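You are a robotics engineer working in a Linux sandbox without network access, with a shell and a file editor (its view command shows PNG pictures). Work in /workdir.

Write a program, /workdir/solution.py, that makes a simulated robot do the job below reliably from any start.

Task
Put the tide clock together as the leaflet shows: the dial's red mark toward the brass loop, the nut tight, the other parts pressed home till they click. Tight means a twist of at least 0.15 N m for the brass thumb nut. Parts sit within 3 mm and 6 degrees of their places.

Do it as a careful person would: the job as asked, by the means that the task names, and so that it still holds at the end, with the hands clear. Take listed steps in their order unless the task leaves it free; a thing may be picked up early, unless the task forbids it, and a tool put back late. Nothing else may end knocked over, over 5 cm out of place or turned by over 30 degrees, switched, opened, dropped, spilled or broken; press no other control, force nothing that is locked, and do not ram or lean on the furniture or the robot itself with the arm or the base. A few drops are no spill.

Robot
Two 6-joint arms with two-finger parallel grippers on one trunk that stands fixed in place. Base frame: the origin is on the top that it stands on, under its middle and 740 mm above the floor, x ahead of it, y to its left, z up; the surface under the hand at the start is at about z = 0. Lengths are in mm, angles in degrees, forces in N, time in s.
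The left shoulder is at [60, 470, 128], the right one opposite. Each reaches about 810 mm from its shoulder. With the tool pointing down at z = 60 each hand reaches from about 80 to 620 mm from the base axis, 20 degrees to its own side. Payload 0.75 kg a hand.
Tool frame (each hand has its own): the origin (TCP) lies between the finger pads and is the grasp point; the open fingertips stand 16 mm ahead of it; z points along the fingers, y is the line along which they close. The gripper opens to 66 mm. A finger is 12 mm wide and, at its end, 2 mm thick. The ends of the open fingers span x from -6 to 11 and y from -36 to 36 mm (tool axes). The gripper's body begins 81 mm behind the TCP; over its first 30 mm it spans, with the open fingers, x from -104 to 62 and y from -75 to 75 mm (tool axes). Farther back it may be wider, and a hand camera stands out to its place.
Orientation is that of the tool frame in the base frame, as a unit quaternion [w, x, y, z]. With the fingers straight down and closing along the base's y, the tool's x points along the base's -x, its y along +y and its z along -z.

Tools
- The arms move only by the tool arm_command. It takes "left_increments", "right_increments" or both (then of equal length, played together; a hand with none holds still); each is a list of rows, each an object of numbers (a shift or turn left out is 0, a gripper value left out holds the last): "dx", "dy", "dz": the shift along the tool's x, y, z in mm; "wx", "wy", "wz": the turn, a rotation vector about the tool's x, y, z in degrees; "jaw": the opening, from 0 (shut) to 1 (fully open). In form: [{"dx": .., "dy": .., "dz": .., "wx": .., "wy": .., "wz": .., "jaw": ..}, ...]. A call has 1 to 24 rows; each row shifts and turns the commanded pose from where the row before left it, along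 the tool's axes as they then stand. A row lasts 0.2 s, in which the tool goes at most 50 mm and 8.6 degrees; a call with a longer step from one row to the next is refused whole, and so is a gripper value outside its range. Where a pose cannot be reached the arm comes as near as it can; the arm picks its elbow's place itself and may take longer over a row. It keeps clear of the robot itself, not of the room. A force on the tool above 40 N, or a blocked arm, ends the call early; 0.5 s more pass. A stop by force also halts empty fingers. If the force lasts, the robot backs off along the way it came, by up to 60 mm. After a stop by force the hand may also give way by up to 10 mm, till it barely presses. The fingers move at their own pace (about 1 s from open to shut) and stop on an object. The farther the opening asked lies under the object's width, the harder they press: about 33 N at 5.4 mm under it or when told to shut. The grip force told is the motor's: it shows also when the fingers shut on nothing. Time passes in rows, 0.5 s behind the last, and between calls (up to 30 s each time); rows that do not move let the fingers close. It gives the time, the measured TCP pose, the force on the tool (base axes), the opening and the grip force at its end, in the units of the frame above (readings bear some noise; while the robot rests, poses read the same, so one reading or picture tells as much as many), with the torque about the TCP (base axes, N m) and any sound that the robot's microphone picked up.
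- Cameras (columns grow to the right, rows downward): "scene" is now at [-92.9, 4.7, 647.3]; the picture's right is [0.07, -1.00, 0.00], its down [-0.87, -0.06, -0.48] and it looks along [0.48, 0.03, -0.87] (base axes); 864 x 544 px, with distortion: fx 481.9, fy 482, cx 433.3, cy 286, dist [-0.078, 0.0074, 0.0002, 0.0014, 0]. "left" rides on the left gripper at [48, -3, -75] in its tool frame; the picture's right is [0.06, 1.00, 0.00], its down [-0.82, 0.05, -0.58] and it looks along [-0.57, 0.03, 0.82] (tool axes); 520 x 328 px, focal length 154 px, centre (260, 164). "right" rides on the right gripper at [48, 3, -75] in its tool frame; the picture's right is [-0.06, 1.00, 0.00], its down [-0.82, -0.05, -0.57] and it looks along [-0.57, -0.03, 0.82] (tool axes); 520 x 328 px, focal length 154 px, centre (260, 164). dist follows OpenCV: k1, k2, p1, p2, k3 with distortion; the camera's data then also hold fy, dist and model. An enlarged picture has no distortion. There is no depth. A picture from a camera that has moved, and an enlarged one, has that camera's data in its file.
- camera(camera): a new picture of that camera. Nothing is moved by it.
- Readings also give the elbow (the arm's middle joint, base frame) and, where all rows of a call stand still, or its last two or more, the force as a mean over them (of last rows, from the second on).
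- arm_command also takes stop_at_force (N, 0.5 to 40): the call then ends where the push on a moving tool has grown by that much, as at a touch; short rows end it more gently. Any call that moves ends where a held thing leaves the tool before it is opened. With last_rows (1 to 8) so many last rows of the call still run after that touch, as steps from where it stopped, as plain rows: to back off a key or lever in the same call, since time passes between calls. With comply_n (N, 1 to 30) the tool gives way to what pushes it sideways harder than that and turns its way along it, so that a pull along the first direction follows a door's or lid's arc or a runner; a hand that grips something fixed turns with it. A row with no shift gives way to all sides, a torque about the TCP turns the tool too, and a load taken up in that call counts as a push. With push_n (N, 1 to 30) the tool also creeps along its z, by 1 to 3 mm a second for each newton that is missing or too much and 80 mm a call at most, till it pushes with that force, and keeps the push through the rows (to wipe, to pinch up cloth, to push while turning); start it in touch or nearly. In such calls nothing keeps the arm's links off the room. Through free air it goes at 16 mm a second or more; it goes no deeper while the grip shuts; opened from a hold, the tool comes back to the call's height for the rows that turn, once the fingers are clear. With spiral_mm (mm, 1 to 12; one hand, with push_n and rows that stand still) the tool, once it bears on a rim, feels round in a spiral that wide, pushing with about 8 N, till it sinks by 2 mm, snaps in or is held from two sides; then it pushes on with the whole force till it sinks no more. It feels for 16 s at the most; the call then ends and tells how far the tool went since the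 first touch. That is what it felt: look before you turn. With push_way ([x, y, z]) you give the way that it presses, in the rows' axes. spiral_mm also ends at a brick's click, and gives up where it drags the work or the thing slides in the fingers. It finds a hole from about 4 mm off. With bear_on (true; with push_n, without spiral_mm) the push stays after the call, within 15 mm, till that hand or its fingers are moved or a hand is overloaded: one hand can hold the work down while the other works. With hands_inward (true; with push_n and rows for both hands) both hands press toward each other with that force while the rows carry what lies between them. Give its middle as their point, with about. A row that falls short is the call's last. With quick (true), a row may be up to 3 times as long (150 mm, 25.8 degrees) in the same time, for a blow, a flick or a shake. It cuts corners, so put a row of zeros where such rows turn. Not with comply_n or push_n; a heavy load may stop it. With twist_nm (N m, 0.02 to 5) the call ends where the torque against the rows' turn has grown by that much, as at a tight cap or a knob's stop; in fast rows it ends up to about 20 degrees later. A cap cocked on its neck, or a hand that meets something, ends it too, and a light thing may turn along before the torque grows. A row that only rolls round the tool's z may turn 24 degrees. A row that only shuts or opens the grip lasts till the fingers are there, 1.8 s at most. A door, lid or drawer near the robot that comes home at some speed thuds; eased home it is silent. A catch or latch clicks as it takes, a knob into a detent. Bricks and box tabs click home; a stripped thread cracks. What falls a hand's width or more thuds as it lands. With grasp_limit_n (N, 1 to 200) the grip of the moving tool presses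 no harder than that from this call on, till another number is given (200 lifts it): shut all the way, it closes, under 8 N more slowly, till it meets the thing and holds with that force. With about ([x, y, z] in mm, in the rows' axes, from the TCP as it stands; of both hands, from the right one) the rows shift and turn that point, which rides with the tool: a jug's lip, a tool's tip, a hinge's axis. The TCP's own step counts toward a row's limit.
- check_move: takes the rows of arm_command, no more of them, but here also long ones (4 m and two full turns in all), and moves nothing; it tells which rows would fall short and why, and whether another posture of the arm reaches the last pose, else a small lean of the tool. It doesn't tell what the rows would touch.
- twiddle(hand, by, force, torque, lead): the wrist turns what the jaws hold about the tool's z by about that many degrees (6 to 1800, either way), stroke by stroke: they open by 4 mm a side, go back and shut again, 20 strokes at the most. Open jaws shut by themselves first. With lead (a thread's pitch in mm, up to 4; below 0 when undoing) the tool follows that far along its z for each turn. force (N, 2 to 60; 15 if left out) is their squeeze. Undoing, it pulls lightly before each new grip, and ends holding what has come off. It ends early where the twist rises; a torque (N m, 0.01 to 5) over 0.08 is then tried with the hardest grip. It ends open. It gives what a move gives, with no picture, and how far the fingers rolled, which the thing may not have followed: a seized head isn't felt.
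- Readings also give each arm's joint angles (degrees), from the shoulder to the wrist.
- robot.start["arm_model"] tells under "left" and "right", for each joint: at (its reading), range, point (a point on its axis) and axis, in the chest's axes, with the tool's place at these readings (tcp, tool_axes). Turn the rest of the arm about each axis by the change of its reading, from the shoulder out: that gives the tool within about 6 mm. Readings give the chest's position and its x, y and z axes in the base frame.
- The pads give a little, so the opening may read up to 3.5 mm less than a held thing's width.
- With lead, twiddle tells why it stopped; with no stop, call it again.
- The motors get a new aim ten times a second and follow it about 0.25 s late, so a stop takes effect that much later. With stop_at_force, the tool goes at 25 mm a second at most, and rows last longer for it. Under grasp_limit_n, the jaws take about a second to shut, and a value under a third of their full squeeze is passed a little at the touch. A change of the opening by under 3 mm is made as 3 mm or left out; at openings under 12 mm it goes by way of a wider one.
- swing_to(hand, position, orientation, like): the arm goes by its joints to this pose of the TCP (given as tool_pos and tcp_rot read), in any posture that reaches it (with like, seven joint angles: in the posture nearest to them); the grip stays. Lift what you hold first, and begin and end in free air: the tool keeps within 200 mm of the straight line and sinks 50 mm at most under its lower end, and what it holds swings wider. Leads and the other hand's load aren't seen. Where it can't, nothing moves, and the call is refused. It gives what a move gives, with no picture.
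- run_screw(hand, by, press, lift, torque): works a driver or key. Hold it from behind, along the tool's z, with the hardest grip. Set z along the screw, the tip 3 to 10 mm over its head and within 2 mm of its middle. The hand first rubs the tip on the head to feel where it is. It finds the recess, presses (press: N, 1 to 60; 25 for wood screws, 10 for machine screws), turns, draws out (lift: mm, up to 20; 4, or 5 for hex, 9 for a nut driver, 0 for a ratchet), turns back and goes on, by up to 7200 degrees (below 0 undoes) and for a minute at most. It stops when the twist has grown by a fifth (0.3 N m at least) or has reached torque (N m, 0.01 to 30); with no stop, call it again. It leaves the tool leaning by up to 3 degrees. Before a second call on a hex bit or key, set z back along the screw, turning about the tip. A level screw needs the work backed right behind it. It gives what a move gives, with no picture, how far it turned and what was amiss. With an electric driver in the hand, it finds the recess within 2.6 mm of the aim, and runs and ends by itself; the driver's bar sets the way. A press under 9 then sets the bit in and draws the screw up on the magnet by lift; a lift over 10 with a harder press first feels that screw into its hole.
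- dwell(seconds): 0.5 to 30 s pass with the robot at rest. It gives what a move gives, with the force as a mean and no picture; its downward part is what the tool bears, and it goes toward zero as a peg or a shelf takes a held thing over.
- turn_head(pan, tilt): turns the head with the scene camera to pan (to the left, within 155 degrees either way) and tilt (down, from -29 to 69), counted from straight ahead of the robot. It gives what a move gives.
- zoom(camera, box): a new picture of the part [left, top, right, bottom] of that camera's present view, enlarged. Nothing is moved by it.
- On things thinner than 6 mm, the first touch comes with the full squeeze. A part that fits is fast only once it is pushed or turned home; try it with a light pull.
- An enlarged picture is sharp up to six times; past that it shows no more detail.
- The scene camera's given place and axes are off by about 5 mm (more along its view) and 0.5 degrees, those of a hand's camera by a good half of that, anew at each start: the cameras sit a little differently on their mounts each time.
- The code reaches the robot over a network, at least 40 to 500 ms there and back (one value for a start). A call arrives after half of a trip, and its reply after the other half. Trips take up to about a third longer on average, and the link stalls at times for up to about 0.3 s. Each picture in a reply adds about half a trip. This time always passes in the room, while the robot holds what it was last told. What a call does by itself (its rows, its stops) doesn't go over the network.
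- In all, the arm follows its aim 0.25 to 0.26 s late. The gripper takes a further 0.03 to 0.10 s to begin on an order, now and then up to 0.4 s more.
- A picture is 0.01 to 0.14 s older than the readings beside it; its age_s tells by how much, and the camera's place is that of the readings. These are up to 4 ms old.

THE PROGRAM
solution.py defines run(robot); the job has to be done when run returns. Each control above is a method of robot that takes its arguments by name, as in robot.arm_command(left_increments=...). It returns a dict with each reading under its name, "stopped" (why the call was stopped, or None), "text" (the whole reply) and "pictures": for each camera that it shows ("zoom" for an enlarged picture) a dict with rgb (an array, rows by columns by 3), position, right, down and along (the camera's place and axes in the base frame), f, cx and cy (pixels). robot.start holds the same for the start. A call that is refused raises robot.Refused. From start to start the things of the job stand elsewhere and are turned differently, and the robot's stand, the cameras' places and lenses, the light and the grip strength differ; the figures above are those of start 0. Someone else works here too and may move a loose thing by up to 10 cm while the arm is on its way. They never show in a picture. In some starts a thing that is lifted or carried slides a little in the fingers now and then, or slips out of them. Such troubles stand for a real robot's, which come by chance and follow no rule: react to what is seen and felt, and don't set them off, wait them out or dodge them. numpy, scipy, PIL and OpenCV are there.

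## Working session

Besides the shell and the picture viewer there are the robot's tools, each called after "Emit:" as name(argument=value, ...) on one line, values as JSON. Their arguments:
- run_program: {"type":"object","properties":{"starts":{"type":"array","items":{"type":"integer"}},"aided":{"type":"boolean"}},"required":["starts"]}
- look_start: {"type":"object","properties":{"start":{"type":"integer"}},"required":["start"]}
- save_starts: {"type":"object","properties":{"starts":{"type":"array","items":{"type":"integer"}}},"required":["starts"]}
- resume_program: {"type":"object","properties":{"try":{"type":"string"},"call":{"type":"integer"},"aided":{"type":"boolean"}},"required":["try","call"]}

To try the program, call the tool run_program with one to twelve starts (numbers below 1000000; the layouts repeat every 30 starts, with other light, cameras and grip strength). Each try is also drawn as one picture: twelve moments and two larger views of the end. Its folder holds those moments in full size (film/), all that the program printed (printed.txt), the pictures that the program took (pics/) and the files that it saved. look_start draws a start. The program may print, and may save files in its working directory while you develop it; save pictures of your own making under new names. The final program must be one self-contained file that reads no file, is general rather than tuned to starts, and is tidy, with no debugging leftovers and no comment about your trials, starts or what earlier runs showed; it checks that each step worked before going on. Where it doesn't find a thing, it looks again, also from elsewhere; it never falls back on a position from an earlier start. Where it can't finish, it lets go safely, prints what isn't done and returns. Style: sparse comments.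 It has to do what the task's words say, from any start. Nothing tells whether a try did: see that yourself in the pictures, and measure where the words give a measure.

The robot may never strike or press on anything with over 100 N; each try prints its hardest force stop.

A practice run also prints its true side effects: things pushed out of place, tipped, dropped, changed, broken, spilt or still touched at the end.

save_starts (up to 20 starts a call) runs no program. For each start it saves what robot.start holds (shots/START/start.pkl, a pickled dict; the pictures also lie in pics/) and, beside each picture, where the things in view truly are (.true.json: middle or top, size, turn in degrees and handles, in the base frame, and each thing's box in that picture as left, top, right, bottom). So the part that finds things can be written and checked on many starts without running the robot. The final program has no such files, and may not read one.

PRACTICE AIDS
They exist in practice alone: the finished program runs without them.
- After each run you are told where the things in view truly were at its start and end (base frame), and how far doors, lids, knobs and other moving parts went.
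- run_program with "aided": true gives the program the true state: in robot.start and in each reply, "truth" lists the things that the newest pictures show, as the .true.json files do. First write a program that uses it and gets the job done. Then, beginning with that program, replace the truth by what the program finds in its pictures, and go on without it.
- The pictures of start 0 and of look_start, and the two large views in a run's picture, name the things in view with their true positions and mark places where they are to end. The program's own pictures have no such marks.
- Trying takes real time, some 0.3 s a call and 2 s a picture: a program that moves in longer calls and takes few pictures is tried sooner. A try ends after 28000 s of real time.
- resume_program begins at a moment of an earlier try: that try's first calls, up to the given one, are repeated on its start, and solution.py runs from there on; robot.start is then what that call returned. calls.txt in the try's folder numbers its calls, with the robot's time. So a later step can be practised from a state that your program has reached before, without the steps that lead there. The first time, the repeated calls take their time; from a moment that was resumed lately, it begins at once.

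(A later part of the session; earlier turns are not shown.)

View /workdir/v/a.png

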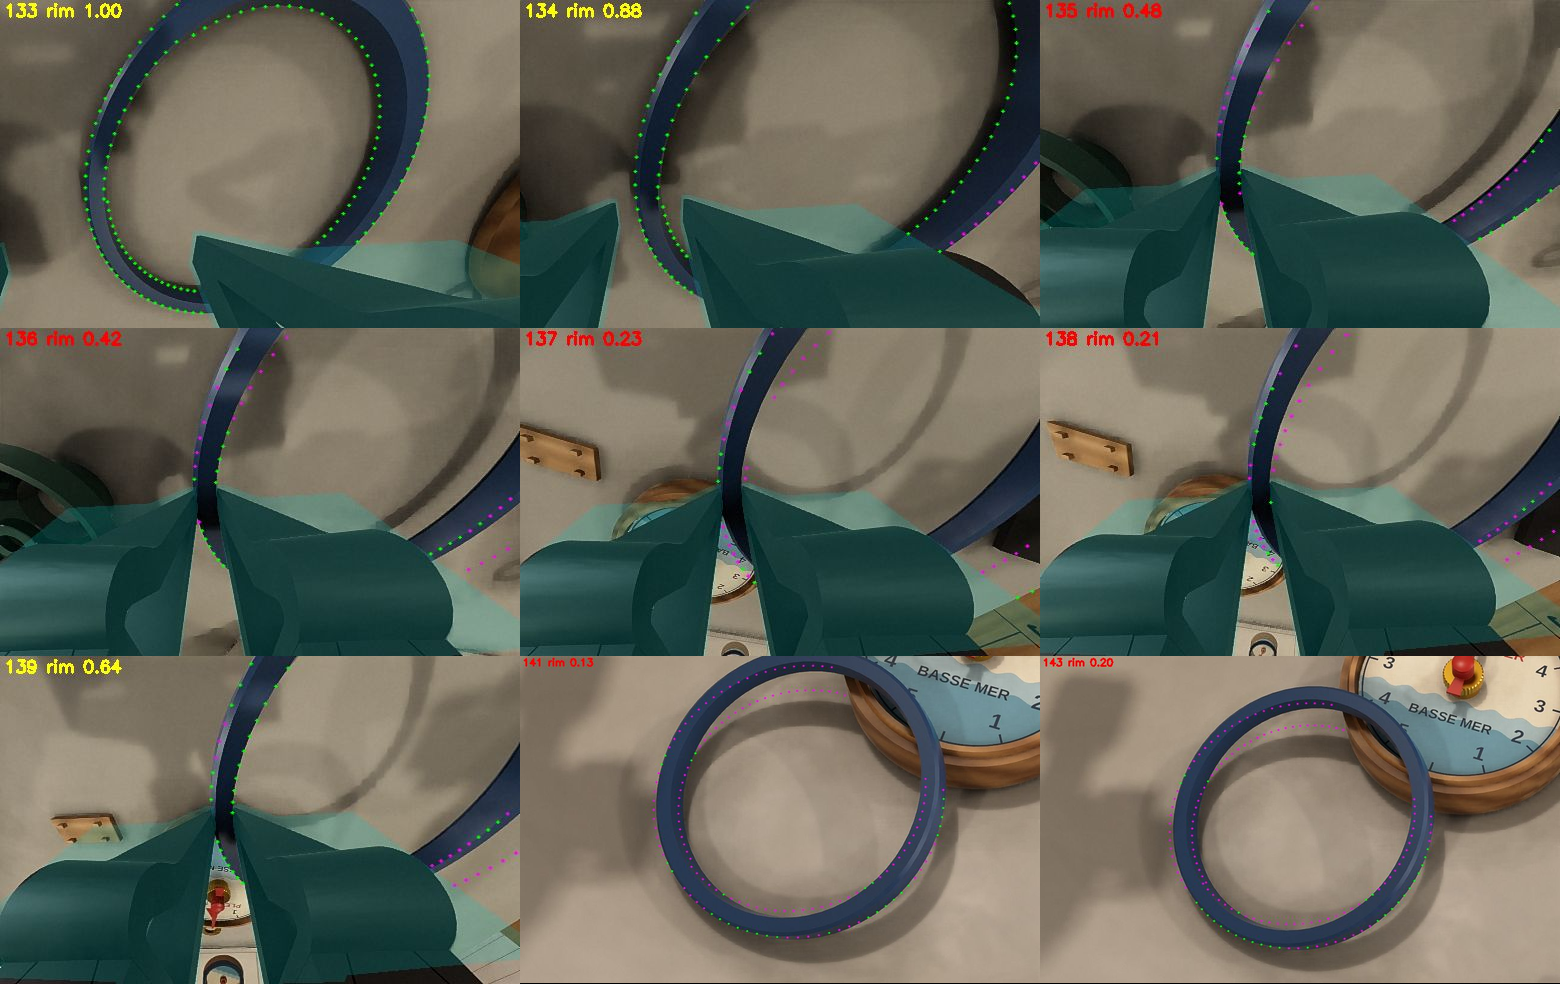

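```bash
cd /workdir && awk '/===== nut/{f=1} f' runs/028_start10/printed.txt | cut -c1-170 | awk '/fasten_nut/{exit} {print}' | sed -n '14,200p' | grep -v "## release"
```

```text
      step 222 l [0.5 -0.1 0.0 | 0.3 -0.1 -0.0] z 17.2 F [ 0.1 -0.7 -0.2]
    grasp nut 26.6 [0.4 -0.2 0.0 | 0.2 0.0 -0.0]
    look 64 left nut sup 0.80 mark 0.80 n 83 chi 4 [-0.3 0.6 1.2 | 0.9 0.1 -0.0] at [225.5 188.3  27.4] 0.1  TRUE [228. 188.  26.] -53.0 0
    held [0.7 0.0 -1.0 | -0.3 0.8 0.0] w 26.6
  ## insert left nut call 225 t 246
  ## approach left nut call 225 t 246
    look 65 left case sup 1.00 mark 0.00 n 41 chi 0 [-0.2 0.0 -0.0 | -0.0 0.0 -0.0] at [395.   14.3   0.1] -95.7  TRUE [397.  16.   0.] -96.0 0
    look 66 left dial sup 0.90 mark 1.00 n 119 chi 1 [0.1 -0.1 0.1 | 0.0 0.1 0.1] at [395.9  14.   29. ] -95.9  TRUE [398.  15.  29.] -96.0 0
    look 67 left nut sup 0.88 mark 0.88 n 83 chi 2 [0.1 0.0 0.3 | -0.2 -0.6 0.0] at [394.9  15.3  68.3] 124.0  TRUE [397.  17.  67.] 71.0 1
    held [-0.1 -0.1 -0.2 | 0.7 -0.1 -0.0] w 26.6
    look 68 left case sup 1.00 mark 0.00 n 40 chi 1 [0.0 0.2 0.0 | 0.0 -0.0 0.0] at [395.1  14.5   0.1] -95.6  TRUE [397.  16.   0.] -96.0 0
    look 69 left dial sup 0.90 mark 1.00 n 108 chi 1 [0.1 -0.1 0.0 | 0.0 0.0 0.0] at [396.   14.1  29. ] -95.9  TRUE [398.  15.  29.] -96.0 0
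    look 70 left nut sup 0.90 mark 0.90 n 84 chi 1 [0.1 -0.0 0.1 | 0.1 -0.5 -0.0] at [396.   13.1  63.6] 124.4  TRUE [398.  14.  62.] 71.0 1
    held [-0.0 -0.1 -0.1 | 0.4 -0.3 -0.0] w 26.6
      step 234 l [-0.9 -0.8 2.7 | 0.2 0.0 -0.0] z 62.9 F [-1.1  0.2  0.8]
      step 235 l [0.2 1.5 -0.9 | 0.6 0.4 0.2] z 59.2 F [-1.3  1.3 -0.4]
      step 236 l [-0.1 1.1 -0.8 | 0.5 0.3 0.2] z 59.3 F [-1.1  2.8 -1.2]
      step 237 l [0.5 0.3 -0.6 | 0.3 0.2 0.1] z 59.6 F [ 0.4  0.2 -0.2]
      step 238 l [0.9 -0.9 0.9 | -0.0 0.1 0.1] z 58.0 F [-0.1 -0.2  1.2]
      step 239 l [-1.1 1.7 -2.8 | 1.0 0.7 0.1] z 52.8 F [-3.3  3.6 -0.9]
      step 240 l [0.2 0.1 -0.0 | 0.8 0.3 -0.0] z 51.1 F [-1.6  2.1  0. ]
      step 241 l [0.1 -0.3 2.2 | 0.6 0.3 -0.0] z 50.8 F [-1.2  3.7  2.2]
      step 242 l [-0.3 -0.3 0.8 | 0.7 0.4 -0.0] z 49.1 F [ 0.2 -0.3  8.1]
      step 243 l [-0.3 -0.3 2.5 | 0.7 0.4 -0.0] z 49.1 F [-4.3  5.   5.3]
      step 244 l [-0.3 -0.3 2.5 | 0.7 0.4 -0.0] z 49.1 F [-4.1  4.9  5.9]
  ## screw left call 244 t 267
      step 245 l [-0.3 -0.3 0.5 | 0.7 0.4 0.0] z 49.1 F [-1.3  1.4  7.3] load 4
      roll 246 279 twist 159 tq 0.070 F [-2.1  2.1  4. ] z 63.6 w 26.2
  ## take_nut left call 248 t 274
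      roll 249 -329 twist -170 tq -0.049 F [ 3.  -4.5  0.4] z 62.9 w 39.2
      roll 250 4 twist -167 tq 0.030 F [ 2.2 -3.6  1.3] z 61.7 w 39.2
    look 71 left case sup 0.91 mark 0.97 n 56 chi 0 [-0.0 -0.1 -0.0 | 0.0 -0.0 0.0] at [395.2  14.3   0.1] -95.6  TRUE [397.  16.   0.] -96.0 0
    look 72 left dial sup 0.88 mark 1.00 n 123 chi 1 [-0.1 -0.0 -0.1 | -0.0 -0.1 0.0] at [395.9  14.   28.9] -95.8  TRUE [398.  15.  29.] -96.0 0
    look 73 left nut sup 0.87 mark 0.87 n 102 chi 4 [-0.2 -0.3 -0.5 | -0.1 -0.1 0.0] at [395.2  14.2  47.7] -95.6  TRUE [397.  16.  48.] 159.0 0
      step 253 l [-0.9 -1.3 -5.2 | 0.8 0.9 -0.1] z 54.4 F [ 5.4 -6.4  0.7]
      step 254 l [0.2 0.1 -1.2 | 0.4 0.0 -0.1] z 58.3 F [ 4.6 -6.4  0.6]
      step 255 l [-0.2 -0.3 -0.0 | 0.1 0.1 0.1] z 59.5 F [ 4.8 -6.8 -0.5]
    grasp nut 26.2 [-0.5 1.0 0.1 | 0.5 0.2 0.1]
      roll 257 328 twist 159 tq 0.030 F [-1.5  2.8 -1.6] z 60.6 w 26.2
  ## take_nut left call 259 t 288
      roll 260 -329 twist -169 tq -0.020 F [ 1.2 -1.5 -0.4] z 63.4 w 39.1
      roll 261 4 twist -167 tq 0.080 F [ 0.7 -1.  -0.5] z 63.5 w 39.1
    look 74 left case sup 0.07 mark 0.00 n 58 chi 3 [-1.5 0.5 -0.0 | 0.0 0.0 -0.0] at [393.6  14.7   0. ] -95.6 BAD TRUE [396.  20.   0.] 155.0 0
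    look 75 left case sup 0.35 mark 0.00 n 60 chi 1 [-0.9 4.2 0.2 | -0.0 -0.0 -0.0] at [394.2  18.5   0.2] -95.6 BAD TRUE [396.  20.   0.] 155.0 0
    look 76 scene case sup 0.85 mark 0.00 n 48 chi 11 [-0.5 4.3 -0.0 | -0.0 -0.0 -0.0] at [394.5  18.6   0.1] -95.6  TRUE [396.  20.   0.] 155.0 0
    look 77 left nut sup 0.85 mark 0.85 n 104 chi 4 [-0.3 -0.4 1.0 | -0.1 -0.1 -0.0] at [394.5  18.3  47.6] -95.6  TRUE [397.  20.  47.] -168.0 0
      step 266 l [-0.7 -0.5 -1.6 | 0.5 0.4 0.2] z 57.5 F [ 4.4 -6.6  0.3]
      step 267 l [-1.1 1.4 0.8 | 1.0 0.3 -0.0] z 59.9 F [-1.4  1.5 -1.7]
      step 268 l [0.3 -0.3 0.8 | 0.6 -0.0 -0.0] z 59.9 F [-2.6  4.1 -1.1]
    grasp nut 26.2 [0.2 -0.3 1.2 | 0.5 0.2 -0.0]
      roll 270 328 twist 159 tq 0.080 F [-1.3  0.9  0.3] z 59.5 w 26.1
  ## take_nut left call 272 t 303
      roll 273 -329 twist -170 tq 0.000 F [ 1.3 -0.7  0.4] z 61.0 w 39.1
      roll 274 4 twist -167 tq 0.070 F [-0.3  1.2  0. ] z 61.1 w 39.1
    look 78 left case sup 0.35 mark 0.00 n 57 chi 0 [0.4 0.2 0.0 | 0.0 -0.0 -0.0] at [394.9  18.6   0.1] -95.6 BAD TRUE [398.  19.   0.] 154.0 0
    look 79 left case sup 0.37 mark 0.00 n 57 chi 0 [0.4 0.1 -0.0 | 0.0 -0.0 -0.0] at [394.9  18.6   0.1] -95.6 BAD TRUE [398.  19.   0.] 154.0 0
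    look 80 scene case sup 0.88 mark 0.00 n 48 chi 1 [0.5 0.3 -0.0 | 0.0 -0.0 0.0] at [395.   18.7   0.1] -95.6  TRUE [398.  19.   0.] 154.0 0
    look 81 left nut sup 0.87 mark 0.87 n 104 chi 3 [-0.2 -0.4 -0.0 | -0.2 -0.0 -0.0] at [395.1  18.5  46.2] -95.6  TRUE [397.  20.  46.] -136.0 0
      step 279 l [-1.5 0.5 1.2 | 0.4 1.2 -0.4] z 59.2 F [-3.9  5.4  0.1]
      step 280 l [1.7 -2.0 1.7 | -0.2 0.5 -0.4] z 59.6 F [-4.2  5.1 -0.2]
      step 281 l [1.7 -2.1 2.1 | -0.2 0.5 -0.1] z 60.0 F [ 2.1 -1.4  1.8]
      step 282 l [0.1 1.5 1.9 | 0.9 0.9 0.3] z 59.9 F [-3.   4.5  0.5]
      step 283 l [2.0 -0.9 1.8 | 0.2 0.3 0.3] z 59.7 F [-1.5  2.2  0.2]
      step 284 l [-1.0 0.8 -0.4 | 0.9 0.8 -0.2] z 57.6 F [-0.4 -0.2 -0.3]
      step 285 l [-0.5 -0.9 0.4 | 0.5 0.8 -0.2] z 58.4 F [ 1.1 -1.8  0.3]
      step 286 l [-0.5 -0.2 0.4 | 0.5 0.9 -0.1] z 58.4 F [-1.2  1.2 -0.1]
    grasp nut 26.3 [0.0 0.1 0.3 | 0.7 0.9 -0.1]
      roll 288 328 twist 159 tq 0.071 F [-1.3  1.2 -0.8] z 57.6 w 26.1
  ## take_nut left call 290 t 323
      roll 291 -329 twist -170 tq -0.040 F [ 2.2 -2.5  0.6] z 58.6 w 39.1
      roll 292 4 twist -166 tq 0.040 F [ 1.8 -2.8  0.6] z 57.6 w 39.1
    look 82 left case sup 0.30 mark 0.00 n 54 chi 4 [-1.1 2.2 -0.1 | 0.0 0.0 -0.0] at [394.   20.9  -0.1] -95.6 BAD TRUE [397.  22.   0.] 153.0 0
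    look 83 left case sup 0.13 mark 0.00 n 52 chi 3 [0.4 -2.1 -0.2 | 0.0 -0.0 0.0] at [395.4  16.6  -0.2] -95.6 BAD TRUE [397.  22.   0.] 153.0 0
    look 84 scene case sup 0.83 mark 0.00 n 48 chi 5 [-1.0 2.2 -0.0 | -0.0 -0.0 -0.0] at [394.   20.9   0. ] -95.6  TRUE [397.  22.   0.] 153.0 0
    look 85 left nut sup 0.80 mark 0.80 n 95 chi 4 [0.0 -0.1 -0.4 | -0.2 -0.1 -0.0] at [394.3  20.9  44.7] -95.6  TRUE [396.  22.  45.] -105.0 0
      step 297 l [0.0 -0.7 -3.1 | 0.3 0.5 -0.1] z 53.5 F [ 5.2 -6.   0.2]
      step 298 l [-1.0 0.4 -0.7 | 0.6 0.6 -0.1] z 55.8 F [ 1.6 -3.7 -1. ]
      step 299 l [-0.6 0.2 -0.3 | 0.6 0.5 0.0] z 56.2 F [ 0.8 -0.3 -1.5]
    grasp nut 26.4 [0.0 0.1 -0.2 | 0.5 0.4 0.0]
      roll 301 328 twist 159 tq 0.040 F [ 0.2 -0.8 -0.1] z 56.0 w 26.4
  ## take_nut left call 303 t 338
      roll 304 -329 twist -169 tq -0.030 F [ 1.2 -1.7 -0.2] z 59.3 w 39.4
      roll 305 4 twist -166 tq 0.069 F [ 2.6 -3.7  0.7] z 59.5 w 39.4
    look 86 left case sup 0.33 mark 0.00 n 61 chi 8 [1.7 3.3 -0.0 | 0.0 -0.0 -0.0] at [395.7  24.2   0. ] -95.6 BAD TRUE [398.  25.   0.] 122.0 0
    look 87 left case sup 0.21 mark 0.00 n 58 chi 3 [1.4 8.3 -0.1 | 0.0 0.0 0.0] at [395.4  29.2  -0.1] -95.6 BAD TRUE [398.  25.   0.] 122.0 0
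    look 88 scene case sup 0.85 mark 0.00 n 48 chi 10 [1.7 3.4 -0.0 | 0.0 -0.0 -0.0] at [395.7  24.2   0. ] -95.6  TRUE [398.  25.   0.] 122.0 0
    look 89 left nut sup 0.77 mark 0.77 n 97 chi 1 [-0.1 -0.3 0.3 | -0.1 -0.0 -0.0] at [395.9  24.2  44. ] -95.6  TRUE [398.  25.  43.] -72.0 0
      step 310 l [-1.0 -1.9 1.6 | 0.1 0.2 -0.1] z 57.3 F [ 4.9 -5.6  0.1]
      step 311 l [-1.1 1.2 2.5 | 1.0 0.5 -0.0] z 58.2 F [-4.   4.6 -0.1]
      step 312 l [2.0 -2.1 2.6 | 0.0 -0.2 -0.0] z 58.3 F [-0.5  2.4  0.3]
      step 313 l [-0.4 -0.7 1.4 | 0.5 0.5 -0.0] z 57.1 F [-3.5  2.3 -0.3]
      step 314 l [1.1 -1.1 1.5 | 0.3 0.2 -0.0] z 57.2 F [-0.6  0.1  0.8]
      step 315 l [-0.6 -0.8 -0.2 | 0.4 0.7 -0.0] z 55.5 F [0.  0.4 0.3]
      step 316 l [-0.8 0.7 -0.2 | 0.6 0.8 0.0] z 55.5 F [ 0.   1.  -1.1]
      step 317 l [0.6 -0.1 0.9 | 0.6 0.4 -0.0] z 56.6 F [-1.5  0.8  0.1]
    grasp nut 26.7 [0.5 -0.7 1.2 | 0.5 0.4 -0.0]
      roll 319 328 twist 159 tq 0.051 F [ 1.1 -2.9  0. ] z 55.5 w 26.7
  ## take_nut left call 321 t 359
      roll 322 -329 twist -170 tq -0.060 F [-0.7 -0.5  0.5] z 57.6 w 38.7
      roll 323 4 twist -167 tq 0.010 F [ 2.  -1.4  0.6] z 57.1 w 38.7
    look 90 left case sup 0.35 mark 0.00 n 57 chi 2 [1.6 -0.1 0.1 | -0.0 -0.0 0.0] at [397.4  24.2   0.1] -95.6 BAD TRUE [400.  25.   0.] 120.0 0
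    look 91 left case sup 0.35 mark 0.00 n 57 chi 0 [1.7 -0.2 0.0 | -0.0 0.0 0.0] at [397.4  24.    0.1] -95.6 BAD TRUE [400.  25.   0.] 120.0 0
    look 92 scene case sup 0.92 mark 0.00 n 48 chi 4 [1.8 -0.1 -0.0 | 0.0 -0.0 0.0] at [397.6  24.1   0. ] -95.6  TRUE [400.  25.   0.] 120.0 0
    look 93 left nut sup 0.73 mark 0.73 n 93 chi 3 [0.5 0.1 0.1 | -0.1 -0.1 -0.0] at [398.3  24.4  42.8] -95.7  TRUE [400.  25.  42.] -40.0 0
      step 328 l [-0.9 -1.8 -1.4 | -0.1 0.1 0.2] z 53.2 F [ 2.5 -3.9 -0.7]
      step 329 l [1.5 -0.1 -1.2 | -0.1 -0.1 0.2] z 53.4 F [ 3.3 -5.4 -0.5]
      step 330 l [1.3 0.1 -1.0 | 0.1 -0.0 0.0] z 53.6 F [ 3.8 -6.4  0. ]
      step 331 l [0.7 0.1 -0.7 | 0.1 0.1 0.0] z 53.9 F [ 3.7 -4.3 -0.5]
    grasp nut 26.7 [-0.4 -0.2 -0.6 | 0.1 0.1 0.0]
      roll 333 328 twist 159 tq 0.031 F [-2.   2.4 -0.5] z 54.0 w 26.7
  ## withdraw left nut call 335 t 375
    look 94 left case sup 1.00 mark 0.00 n 59 chi 4 [-1.1 2.5 0.0 | 0.0 0.0 -0.0] at [396.6  26.6   0.1] -95.7  TRUE [398.  27.   0.] -6.0 0
    look 95 left nut sup 0.57 mark 0.57 n 94 chi 1 [-0.1 -0.1 -0.1 | 0.0 -0.0 -0.0] at [396.8  26.3  41.6] -95.7  TRUE [399.  27.  42.] -8.0 0
  ## locate case call 344 t 388
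    look 96 scene case sup 0.68 mark 0.00 n 124 chi 1 [-0.3 0.0 -0.0 | 0.0 -0.0 -0.0] at [396.4  26.2   0. ] -95.7  TRUE [398.  27.   0.] -6.0 0
```

```bash
cd /workdir && awk '/===== movement/{f=1} f' runs/028_start3/printed.txt | cut -c1-160 | awk '/===== nut/{exit} {print}' | sed -n '16,200p' | grep -v -E "## (release|locate|approach)"
```

```text
    look 46 left movement sup 0.76 mark 0.85 n 92 chi 4 [-0.9 1.1 0.2 | 0.6 0.6 0.1] at [284.2 240.8  25.3] 40.3  TRUE [284. 244.  25.] -140.0 1
    held [1.4 0.0 -0.1 | 0.0 0.8 -0.1] w 52.8
  ## insert left movement call 106 t 130
    look 47 left case sup 0.94 mark 0.97 n 202 chi 1 [0.2 -0.1 -0.3 | -0.0 -0.0 -0.0] at [280.3  65.2  -0.3] -79.4  TRUE [280.  69.   0.] -79.0 0
    look 48 left movement sup 0.70 mark 0.81 n 92 chi 2 [-0.1 0.4 -0.2 | 1.0 -0.0 -0.1] at [278.3  67.9  70. ] 10.4  TRUE [278.  71.  70.] -169.0 0
    held [0.4 0.0 0.1 | -0.2 1.0 0.1] w 52.8
    look 49 left case sup 0.89 mark 1.00 n 148 chi 1 [-0.2 0.1 0.2 | 0.0 0.0 0.0] at [280.   65.4   0.2] -79.3  TRUE [280.  69.   0.] -79.0 0
    look 50 left movement sup 0.80 mark 0.85 n 90 chi 0 [0.0 0.0 0.0 | -0.1 -0.3 0.0] at [280.8  64.3  26.7] 10.8  TRUE [281.  68.  26.] -169.0 2
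    held [0.0 0.0 -0.0 | -0.3 -0.1 0.0] w 52.8
      step 115 l [1.1 -0.5 0.3 | -0.0 -0.4 0.2] z 20.7 F [-0.4 -0.8  1.4]
      step 116 l [-0.8 0.3 0.2 | 0.3 0.1 -0.2] z 20.6 F [-0.1 -0.1 -0.4]
      step 117 l [-0.0 0.5 0.3 | 0.3 0.1 -0.0] z 20.7 F [-1.1  1.6  0.4]
      step 118 l [-0.6 -0.4 -0.9 | 0.2 0.4 -0.0] z 17.4 F [-1.9  2.3  0.2]
      step 119 l [-0.2 0.2 -0.2 | 0.4 0.5 -0.1] z 14.7 F [-1.1  2.7  1.1]
      step 120 l [0.2 -0.5 1.0 | 0.3 0.4 -0.1] z 13.2 F [-1.2  1.6  0.9]
      step 121 l [0.1 -0.0 1.6 | 0.5 0.5 -0.1] z 12.3 F [-1.4  2.9  3.7]
      step 122 l [0.2 -0.1 2.4 | 0.7 0.5 -0.1] z 12.2 F [-2.   2.5  6.7]
      step 123 l [0.4 -0.3 2.5 | 0.7 0.5 -0.1] z 12.2 F [-2.1  2.2  4.6]
      step 124 l [-0.0 -0.1 0.5 | 0.1 0.2 -0.0] z 33.0 F [-1.   2.8  7.5] load 5
      step 125 l [-0.0 -0.3 0.2 | 0.1 0.2 -0.0] z 32.5 F [-1.1  2.  14. ] load 10
    >> 126 arm_command heard: snap
      step 126 l [-0.2 -0.0 -0.3 | 0.4 0.3 -0.0] z 31.6 F [-3.7  3.4 17.6] load 14
  ## withdraw left movement call 128 t 157
    look 51 left case sup 0.90 mark 0.97 n 270 chi 0 [0.1 -0.1 0.1 | -0.0 -0.0 -0.0] at [280.2  65.2   0.1] -79.4  TRUE [280.  68.   0.] -79.0 0
    look 52 left movement sup 0.70 mark 0.82 n 98 chi 2 [-0.1 0.5 -0.1 | 1.0 -1.5 0.1] at [280.3  65.6  10.7] 10.6  TRUE [280.  69.  11.] -169.0 0
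    look 53 scene case sup 0.93 mark 1.00 n 337 chi 0 [0.1 -0.2 0.0 | 0.0 -0.0 0.0] at [280.2  65.1   0. ] -79.3  TRUE [280.  68.   0.] -79.0 0
  DONE movement miss [ 0.43 -0.66  2.28 -0.09] call 137 t 167 real 155
===== dial
CHECKPOINT dial call 137
    look 54 scene case sup 0.94 mark 1.00 n 337 chi 0 [-0.0 -0.0 0.0 | 0.0 -0.0 0.0] at [280.2  65.1   0. ] -79.3  TRUE [280.  68.   0.] -79.0 0
    look 55 scene dial sup 1.00 mark 1.00 n 226 chi 0 [0.1 0.0 0.1 | 0.0 0.0 -0.0] at [379.9 387.    0.1] 22.2  TRUE [380. 390.   0.] 22.0 0
  ## bring dial call 140 t 167
    plan dial [380. 387.] -> [280.  66.] cost 1.0 left lean 0 twists [52, 106] span 487
  ## pick left dial  call 140 t 167
    look 56 left dial sup 1.00 mark 1.00 n 210 chi 1 [0.2 0.1 0.4 | 0.1 -0.1 0.1] at [380.1 387.1   0.5] 22.3  TRUE [380. 390.   0.] 22.0 0
    look 57 left dial sup 0.99 mark 1.00 n 163 chi 1 [0.2 -0.0 -0.1 | 0.0 -0.1 0.1] at [380.1 387.   -0.1] 22.3  TRUE [380. 390.   0.] 22.0 0
      step 147 l [-0.2 -1.0 0.5 | -0.4 0.4 0.3] z 23.4 F [-1.  -0.2  1.1]
      step 148 l [0.3 -0.5 -0.1 | -0.2 0.5 0.1] z 20.8 F [-0.5  0.   0.8]
    grasp dial 23.1 [-0.0 -0.0 -0.5 | -0.1 0.6 -0.0]
    look 58 left dial sup 0.98 mark 1.00 n 125 chi 0 [0.1 -0.0 0.2 | -0.0 -0.0 -0.1] at [377.1 387.8  24.7] 22.1  TRUE [377. 391.  24.] 22.0 1
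    held [-0.1 0.1 -0.2 | -0.0 -0.0 0.1] w 23.1
  ## insert left dial call 151 t 183
    look 59 scene case sup 0.99 mark 0.00 n 68 chi 1 [0.1 0.0 -0.0 | -0.0 -0.0 -0.0] at [280.3  65.1  -0. ] -79.3  TRUE [280.  68.   0.] -79.0 0
    look 60 scene dial sup 1.00 mark 0.00 n 28 chi 0 [0.1 -0.1 0.1 | 0.0 0.0 0.0] at [281.2  69.   70. ] -79.6  TRUE [281.  72.  67.] -80.0 2
    look 61 left dial sup 0.99 mark 1.00 n 125 chi 0 [-0.0 0.0 -0.0 | -0.0 0.0 -0.0] at [281.2  69.   70. ] -79.6  TRUE [281.  72.  67.] -80.0 2
    held [-0.0 -0.0 0.0 | -0.0 -0.0 0.0] w 23.1
    look 62 scene case sup 1.00 mark 0.00 n 67 chi 0 [-0.0 -0.0 -0.0 | 0.0 -0.0 0.0] at [280.3  65.1  -0. ] -79.3  TRUE [280.  68.   0.] -79.0 0
    look 63 scene dial sup 1.00 mark 0.00 n 28 chi 1 [0.1 0.1 0.1 | -0.0 0.0 -0.0] at [281.2  64.7  65.6] -79.4  TRUE [281.  68.  65.] -79.0 0
    look 64 left dial sup 0.99 mark 1.00 n 125 chi 0 [-0.0 -0.0 0.0 | 0.0 0.0 0.0] at [281.2  64.6  65.6] -79.4  TRUE [281.  68.  65.] -79.0 0
    held [-0.0 0.0 -0.0 | 0.0 0.0 -0.0] w 23.1
      step 161 l [0.2 0.3 -0.0 | 0.6 0.2 0.4] z 60.8 F [-0.5  0.1 -0.4]
      step 162 l [1.2 0.2 -1.7 | 1.0 -0.0 0.3] z 56.6 F [-0.8  2.  -0.8]
      step 163 l [-0.8 -0.5 0.1 | 1.2 0.1 -0.0] z 54.2 F [-1.   1.9  0.5]
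      step 164 l [-0.0 -1.6 1.7 | 1.0 -0.0 -0.0] z 53.4 F [-0.5  0.7  1. ]
      step 165 l [-1.5 -0.2 -0.1 | 1.4 0.4 0.1] z 51.2 F [-0.8  1.8  0.9]
      step 166 l [0.4 -1.1 -0.1 | 1.1 -0.0 -0.0] z 51.2 F [ 1.5 -2.6 -1.2]
      step 167 l [-0.9 1.2 -1.6 | 1.4 0.5 0.3] z 49.7 F [ 1.6 -1.8 -1.7]
      step 168 l [-0.0 0.6 -1.5 | 1.3 0.2 0.2] z 49.8 F [ 1.1 -3.2 -2.1]
      step 169 l [-0.1 0.7 -1.2 | 1.3 0.2 0.2] z 50.1 F [ 0.1 -1.9 -1.3]
      step 170 l [0.2 -0.2 0.4 | 0.9 0.1 0.2] z 51.7 F [ 1.2 -3.5 -1.7]
      step 171 l [0.2 -0.5 0.3 | 0.9 0.1 0.1] z 49.5 F [-0.7  1.2 -0.7]
      step 172 l [0.8 -0.8 1.9 | 0.8 0.1 0.1] z 48.9 F [-0.1 -1.2  0.9]
      step 173 l [0.1 -0.3 0.7 | 1.0 0.3 0.2] z 47.1 F [-0.6 -1.  -0.3]
      step 174 l [-0.5 0.0 -0.4 | 1.4 0.5 0.2] z 44.3 F [-0.7  0.9 -0.1]
      step 175 l [0.7 -0.2 0.7 | 1.5 0.4 0.1] z 42.5 F [-0.6  0.2  0.6]
      step 176 l [-0.7 0.2 -0.9 | 0.5 0.3 0.1] z 39.1 F [ 2.  -5.2 -0.7]
      step 177 l [-0.4 -0.5 1.1 | 0.4 0.2 0.0] z 37.7 F [-1.2  1.5  0. ]
      step 178 l [0.3 -1.1 1.5 | 0.2 -0.0 0.0] z 36.6 F [-1.   0.3  1.6]
      step 179 l [-0.4 0.5 -0.7 | 0.7 0.4 0.0] z 33.4 F [-0.2  0.6  0.2]
      step 180 l [0.2 -0.6 -0.5 | 0.6 0.3 0.1] z 30.4 F [-1.   1.1 -0.1]
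      step 181 l [0.0 -0.3 1.4 | 0.7 0.4 0.1] z 29.3 F [-0.1 -0.1  2.9]
      step 182 l [0.4 -0.8 2.7 | 0.6 0.3 0.1] z 29.5 F [-0.9  0.3  4.4]
      step 183 l [0.4 -0.9 2.5 | 0.5 0.4 0.1] z 29.5 F [-0.5  1.3  4.3]
  ## withdraw left dial call 185 t 228
    look 65 left case sup 1.00 mark 0.00 n 123 chi 0 [0.0 -0.2 -0.2 | -0.0 -0.0 -0.0] at [280.3  64.9  -0.2] -79.3  TRUE [280.  68.   0.] -79.0 0
    look 66 left dial sup 0.79 mark 0.90 n 197 chi 3 [0.1 0.3 0.6 | -1.2 2.0 -0.0] at [281.   65.3  30.2] -79.3  TRUE [281.  69.  29.] -79.0 0
    look 67 scene case sup 0.94 mark 1.00 n 216 chi 0 [-0.0 0.1 -0.0 | 0.0 -0.0 0.0] at [280.3  65.1  -0. ] -79.3  TRUE [280.  68.   0.] -79.0 0
  DONE dial miss [0.49 1.34 2.41 0.  ] call 194 t 240 real 223
```

```bash
cd /workdir && awk '/bring rim call 502/{f=1} f' runs/028_start10/printed.txt | cut -c1-160 | awk '/press rim/{exit} {print}' | grep -v -E "## (release|locate|approach)" | head -90
```

```text
  ## bring rim call 502 t 559
    plan rim [ 407. -163.] -> [396.  28.] cost 0.3 right lean 0 twists [34, 49] span 560
  ## pick right rim  call 502 t 559
    look 135 right rim sup 1.00 mark 1.00 n 122 chi 1 [0.0 0.1 -0.0 | 0.1 -0.0 0.0] at [ 407.2 -163.     0. ] 0.0  TRUE [ 409. -162.    0.] -87.0 0
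    look 136 right rim sup 0.86 mark 0.86 n 74 chi 3 [-0.4 -0.3 -0.2 | -0.0 0.1 0.0] at [ 406.8 -163.5   -0.2] 0.1  TRUE [ 409. -162.    0.] -87.0 0
      step 509 r [1.0 0.4 -0.3 | -0.1 -0.0 0.0] z 24.5 F [0.3 0.6 0.5]
      step 510 r [-1.1 -0.8 -0.7 | -0.6 0.7 -0.1] z 22.1 F [-1.1 -0.2  0.4]
      step 511 r [-0.5 -0.9 -0.4 | -0.4 0.5 -0.1] z 22.4 F [ 0.  -0.4 -0.9]
      step 512 r [0.9 -0.1 -0.3 | -0.2 0.2 -0.1] z 22.5 F [ 1.8  0.7 -1.2]
      step 513 r [0.9 -0.5 -0.2 | -0.2 0.2 0.0] z 22.6 F [ 1.3  2.  -0.6]
      step 514 r [-1.1 -0.2 0.0 | -0.2 0.6 -0.1] z 22.8 F [ 1.5  0.7 -0.2]
      step 515 r [1.0 -0.1 -0.1 | -0.2 0.1 0.1] z 22.7 F [0.7 1.  0.1]
      step 516 r [-1.4 -0.2 0.0 | -0.2 0.8 0.0] z 22.8 F [ 2.1  1.5 -0.2]
      step 517 r [-0.2 -0.7 0.0 | -0.3 0.3 0.2] z 22.8 F [ 0.1 -0.2 -0.3]
    grasp rim 10.5 [0.5 -0.0 0.4 | -0.1 0.2 -0.1]
    look 137 right rim sup 0.65 mark 0.65 n 49 chi 11 [-2.5 -0.7 -5.6 | -3.2 -1.2 0.6] at [ 402.1 -166.    17.1] 0.7  TRUE [ 403. -165.   12.] -85.0 4
    held [2.3 -0.6 5.6 | 3.2 -1.2 -0.5] w 10.3
  ## insert right rim call 520 t 582
    look 138 right case sup 0.55 mark 0.00 n 31 chi 1 [0.3 0.2 0.1 | 0.0 -0.0 -0.0] at [396.5  27.7   0.1] -97.0  TRUE [398.  28.   0.] -7.0 0
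    look 139 right dial sup 0.97 mark 0.00 n 71 chi 2 [-0.2 -0.1 0.0 | 0.1 0.1 0.0] at [396.3  27.7  29. ] -98.7  TRUE [398.  28.  29.] -7.0 0
    look 140 right rim sup 0.72 mark 0.72 n 50 chi 4 [-1.0 -0.3 -0.3 | -0.7 1.5 0.3] at [393.5  26.4  82.5] 3.3  TRUE [395.  27.  81.] -82.0 1
    held [1.0 -0.3 0.3 | 0.6 1.5 -0.2] w 10.3
    look 141 right case sup 0.47 mark 0.00 n 15 chi 2 [0.3 0.2 -0.1 | -0.0 -0.0 -0.0] at [396.4  27.7  -0. ] -96.9 BAD TRUE [398.  28.   0.] -7.0 0
    look 142 right case sup 0.50 mark 0.00 n 18 chi 1 [4.9 -2.1 -0.0 | -0.0 -0.0 0.0] at [401.1  25.4  -0. ] -96.9 BAD TRUE [398.  28.   0.] -7.0 0
    look 143 scene case sup 0.79 mark 0.11 n 71 chi 0 [-0.0 -0.1 -0.0 | -0.0 -0.0 0.4] at [396.1  27.5   0. ] -96.5  TRUE [398.  28.   0.] -7.0 0
    look 144 right rim sup 0.78 mark 0.78 n 50 chi 1 [-0.4 -0.1 0.1 | -0.1 -0.0 0.2] at [397.5  28.4  51.7] 3.5  TRUE [399.  29.  51.] -82.0 1
    held [0.4 -0.0 -0.0 | 0.1 -0.0 -0.2] w 10.2
      step 531 r [0.6 0.1 -1.2 | -0.1 -0.2 0.1] z 42.9 F [ 0.6  1.2 -0.1]
      step 532 r [-2.0 -1.8 -0.7 | -0.6 0.6 -0.0] z 43.3 F [-3.1 -2.9 -2.3]
      step 533 r [3.4 3.1 4.2 | 0.7 -0.6 -0.2] z 48.3 F [-1.4 -1.2 -1.4]
      step 534 r [0.7 -0.5 2.5 | -0.3 -0.1 0.2] z 46.6 F [-2.2 -1.7  0. ]
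      step 535 r [0.3 0.1 -1.5 | -0.3 0.3 -0.0] z 42.5 F [-0.3 -1.6  0. ]
      step 536 r [0.2 -0.2 -1.5 | -0.3 0.3 -0.0] z 42.5 F [ 2.4  2.9 -0.9]
      step 537 r [0.1 -0.5 -1.4 | -0.5 0.4 -0.0] z 42.6 F [ 1.   0.9 -2.2]
      step 538 r [1.2 0.8 -1.0 | -0.2 0.1 -0.0] z 43.0 F [ 3.   2.7 -1.9]
      step 539 r [0.2 -0.2 -1.1 | -0.3 0.4 -0.0] z 43.0 F [ 2.2  2.4 -2. ]
      step 540 r [0.1 -0.3 -0.3 | -0.6 0.5 -0.0] z 40.2 F [-2.5 -3.2 -0.3]
      step 541 r [1.1 0.9 2.4 | -0.2 0.2 -0.0] z 40.1 F [-1.  -1.9 -0.8]
      step 542 r [0.8 0.3 0.8 | -0.5 0.4 -0.0] z 38.4 F [1.7 1.5 0.6]
      step 543 r [0.3 -0.3 0.4 | -0.7 0.5 -0.0] z 36.3 F [-3.4 -4.   0.6]
      step 544 r [0.6 0.2 1.9 | -0.7 0.5 -0.0] z 35.9 F [-3.6 -4.3  2.5]
      step 545 r [0.7 0.3 2.1 | -0.6 0.6 -0.0] z 36.1 F [-3.  -4.2  2.7]
      step 546 r [0.8 0.3 2.1 | -0.6 0.6 -0.0] z 36.1 F [-2.5 -3.   4.1]
      step 547 r [0.9 0.3 2.0 | -0.6 0.6 -0.0] z 36.0 F [-0.2 -1.7  5.4]
  ## withdraw right rim call 549 t 611
    look 145 right case sup 0.25 mark 0.16 n 48 chi 8 [0.2 -3.1 -0.5 | -0.1 -0.0 0.7] at [396.3  24.3  -0.5] -95.8 BAD TRUE [398.  28.   0.] -7.0 0
    look 146 right case sup 0.54 mark 0.00 n 24 chi 6 [-1.9 10.6 -0.0 | -0.0 0.0 -0.0] at [394.2  38.    0. ] -96.5  TRUE [398.  28.   0.] -7.0 0
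    look 147 right rim sup 0.65 mark 0.65 n 98 chi 82 [3.1 -8.7 0.7 | -0.6 0.9 -6.7] at [398.5  29.8  36.8] -3.3 BAD TRUE [398.  29.  37.] -81.0 0
    look 148 right rim sup 0.77 mark 0.77 n 97 chi 5 [1.2 -10.7 0.8 | 0.7 -0.3 -0.3] at [396.6  27.7  36.9] 3.1  TRUE [398.  29.  37.] -81.0 0
    look 149 scene case sup 0.17 mark 0.12 n 84 chi 17 [1.1 -0.7 0.0 | 0.0 -0.0 18.0] at [395.3  37.2   0. ] -78.8 BAD TRUE [398.  28.   0.] -7.0 0
    look 150 scene case sup 0.68 mark 0.13 n 56 chi 7 [2.0 -10.5 -0.0 | -0.0 -0.0 -14.0] at [396.2  27.5   0. ] -110.8  TRUE [398.  28.   0.] -7.0 0
    look 151 scene rim sup 0.03 mark 0.03 n 169 chi 5 [1.1 0.3 0.3 | 0.1 0.1 0.2] at [397.1  17.4  37.1] -10.6 BAD TRUE [398.  29.  37.] -81.0 0
    look 152 scene rim sup 0.98 mark 0.98 n 180 chi 5 [-0.1 10.7 0.7 | -0.1 -0.2 -0.0] at [395.9  27.8  37.6] -10.9  TRUE [398.  29.  37.] -81.0 0
  ## bring rim call 563 t 622
    plan rim [396.  28.] -> [396.  27.] cost 0.0 left lean 0 twists [-15, -15] span 553
  ## pick left rim  call 563 t 622
    look 153 left rim sup 0.91 mark 0.91 n 100 chi 3 [0.4 0.2 -0.9 | 0.1 -0.0 0.3] at [396.3  28.   36.7] -10.6  TRUE [398.  29.  37.] -81.0 0
    look 154 left rim sup 0.89 mark 0.89 n 72 chi 0 [-0.1 -0.0 -0.0 | -0.0 0.0 -0.1] at [396.1  27.8  37.1] -10.7  TRUE [398.  29.  37.] -81.0 0
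      step 570 l [-1.1 0.3 1.1 | 0.4 0.8 0.1] z 63.0 F [-0.9  0.3  0.4]
      step 571 l [1.3 -0.9 0.5 | 0.1 0.3 0.0] z 60.4 F [-0.3  0.1  1.9]
      step 572 l [-0.6 1.1 0.5 | 0.6 0.7 0.0] z 60.4 F [-0.7  0.8  0.2]
      step 573 l [0.7 0.2 0.3 | 0.4 0.4 0.0] z 60.1 F [-2.5  2.  -0.2]
      step 574 l [0.6 0.2 0.2 | 0.4 0.4 0.0] z 60.0 F [ 1.7 -2.   0.1]
    grasp rim 10.6 [-1.6 0.6 0.2 | 0.7 1.0 0.0]
    look 155 left rim sup 0.64 mark 0.64 n 44 chi 7 [1.5 -1.4 -1.0 | -0.0 -0.9 0.4] at [396.2  27.6  41.5] -10.3  TRUE [398.  29.  35.] -79.0 2
    held [-1.9 -0.4 0.9 | -0.4 -0.8 -0.4] w 10.4
  ## insert left rim call 577 t 639
    look 156 left case sup 0.72 mark 0.00 n 32 chi 1 [0.3 0.1 -0.1 | 0.0 -0.0 0.0] at [396.5  27.5  -0.1] -110.8  TRUE [398.  28.   0.] -7.0 0
    look 157 left dial sup 0.93 mark 0.00 n 73 chi 2 [-0.2 0.2 -0.1 | -0.0 -0.0 -0.0] at [396.4  27.7  28.9] -112.9  TRUE [398.  28.  29.] -7.0 0
    look 158 left rim sup 0.77 mark 0.77 n 64 chi 3 [1.1 0.9 -7.4 | 4.5 -2.8 0.1] at [397.5  28.   79.3] -10.7  TRUE [399.  28.  68.] -79.0 5
    held [-0.7 1.3 7.4 | -5.3 -0.0 -0.3] w 10.3
    look 159 left case sup 0.53 mark 0.00 n 19 chi 1 [0.1 -0.3 -0.0 | 0.0 -0.0 0.0] at [396.3  27.2  -0. ] -110.8 BAD TRUE [398.  28.   0.] -7.0 0
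    look 160 left case sup 0.00 mark 0.00 n 12 chi 1 [5.4 -0.5 -0.0 | 0.0 -0.0 0.0] at [401.7  27.1   0. ] -110.9 BAD TRUE [398.  28.   0.] -7.0 0
    look 161 scene case sup 0.77 mark 0.00 n 87 chi 0 [-0.1 -0.0 -0.0 | 0.0 -0.0 -0.1] at [396.1  27.5   0. ] -110.9  TRUE [398.  28.   0.] -7.0 0
    look 162 left rim sup 0.83 mark 0.83 n 64 chi 0 [0.0 0.1 -0.0 | 0.1 -0.0 -0.0] at [397.2  26.7  49.8] -10.9  TRUE [399.  27.  49.] -80.0 0
    held [0.0 0.1 0.0 | -0.1 0.0 -0.0] w 10.3
      step 588 l [1.2 -0.8 4.3 | -0.3 -0.3 0.0] z 48.3 F [ 0.5 -1.1  0.2]
      step 589 l [1.0 0.1 2.7 | -0.0 -0.4 0.0] z 46.7 F [1.  0.1 0.1]
      step 590 l [-0.5 0.6 -2.1 | 0.5 0.3 0.1] z 42.0 F [-1.   1.   0.3]
      step 591 l [-0.8 1.0 -0.6 | 0.5 0.3 0.1] z 43.5 F [-1.3  2.3 -3.8]
      step 592 l [0.5 -0.2 -0.5 | 0.2 0.0 0.1] z 43.5 F [ 0.  -1.3 -1.1]
      step 593 l [-0.1 1.3 -1.5 | 0.8 0.4 0.1] z 39.5 F [-4.   3.9 -1.7]
      step 594 l [1.2 -0.3 2.5 | 0.5 0.1 0.1] z 39.4 F [-1.5  2.7 -1.1]
      step 595 l [1.1 -0.7 2.1 | 0.4 -0.0 -0.0] z 39.1 F [ 1.  -0.1  0.1]
      step 596 l [0.0 0.2 0.4 | 0.6 0.4 -0.0] z 37.0 F [-1.9  1.6 -0.1]
      step 597 l [0.0 0.0 2.3 | 0.5 0.4 -0.0] z 36.8 F [-1.9  2.8  2.7]
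      step 598 l [0.6 -0.4 2.3 | 0.5 0.3 -0.0] z 36.6 F [-1.1  1.5  4.6]
      step 599 l [0.4 -0.5 2.4 | 0.5 0.3 -0.0] z 36.5 F [-1.   0.7  5. ]
  ## withdraw left rim call 601 t 662
    look 163 left case sup 0.26 mark 0.14 n 58 chi 13 [3.1 2.8 -0.6 | 0.1 -0.1 0.0] at [399.3  30.3  -0.5] -110.9 BAD TRUE [398.  28.   0.] -7.0 0
```

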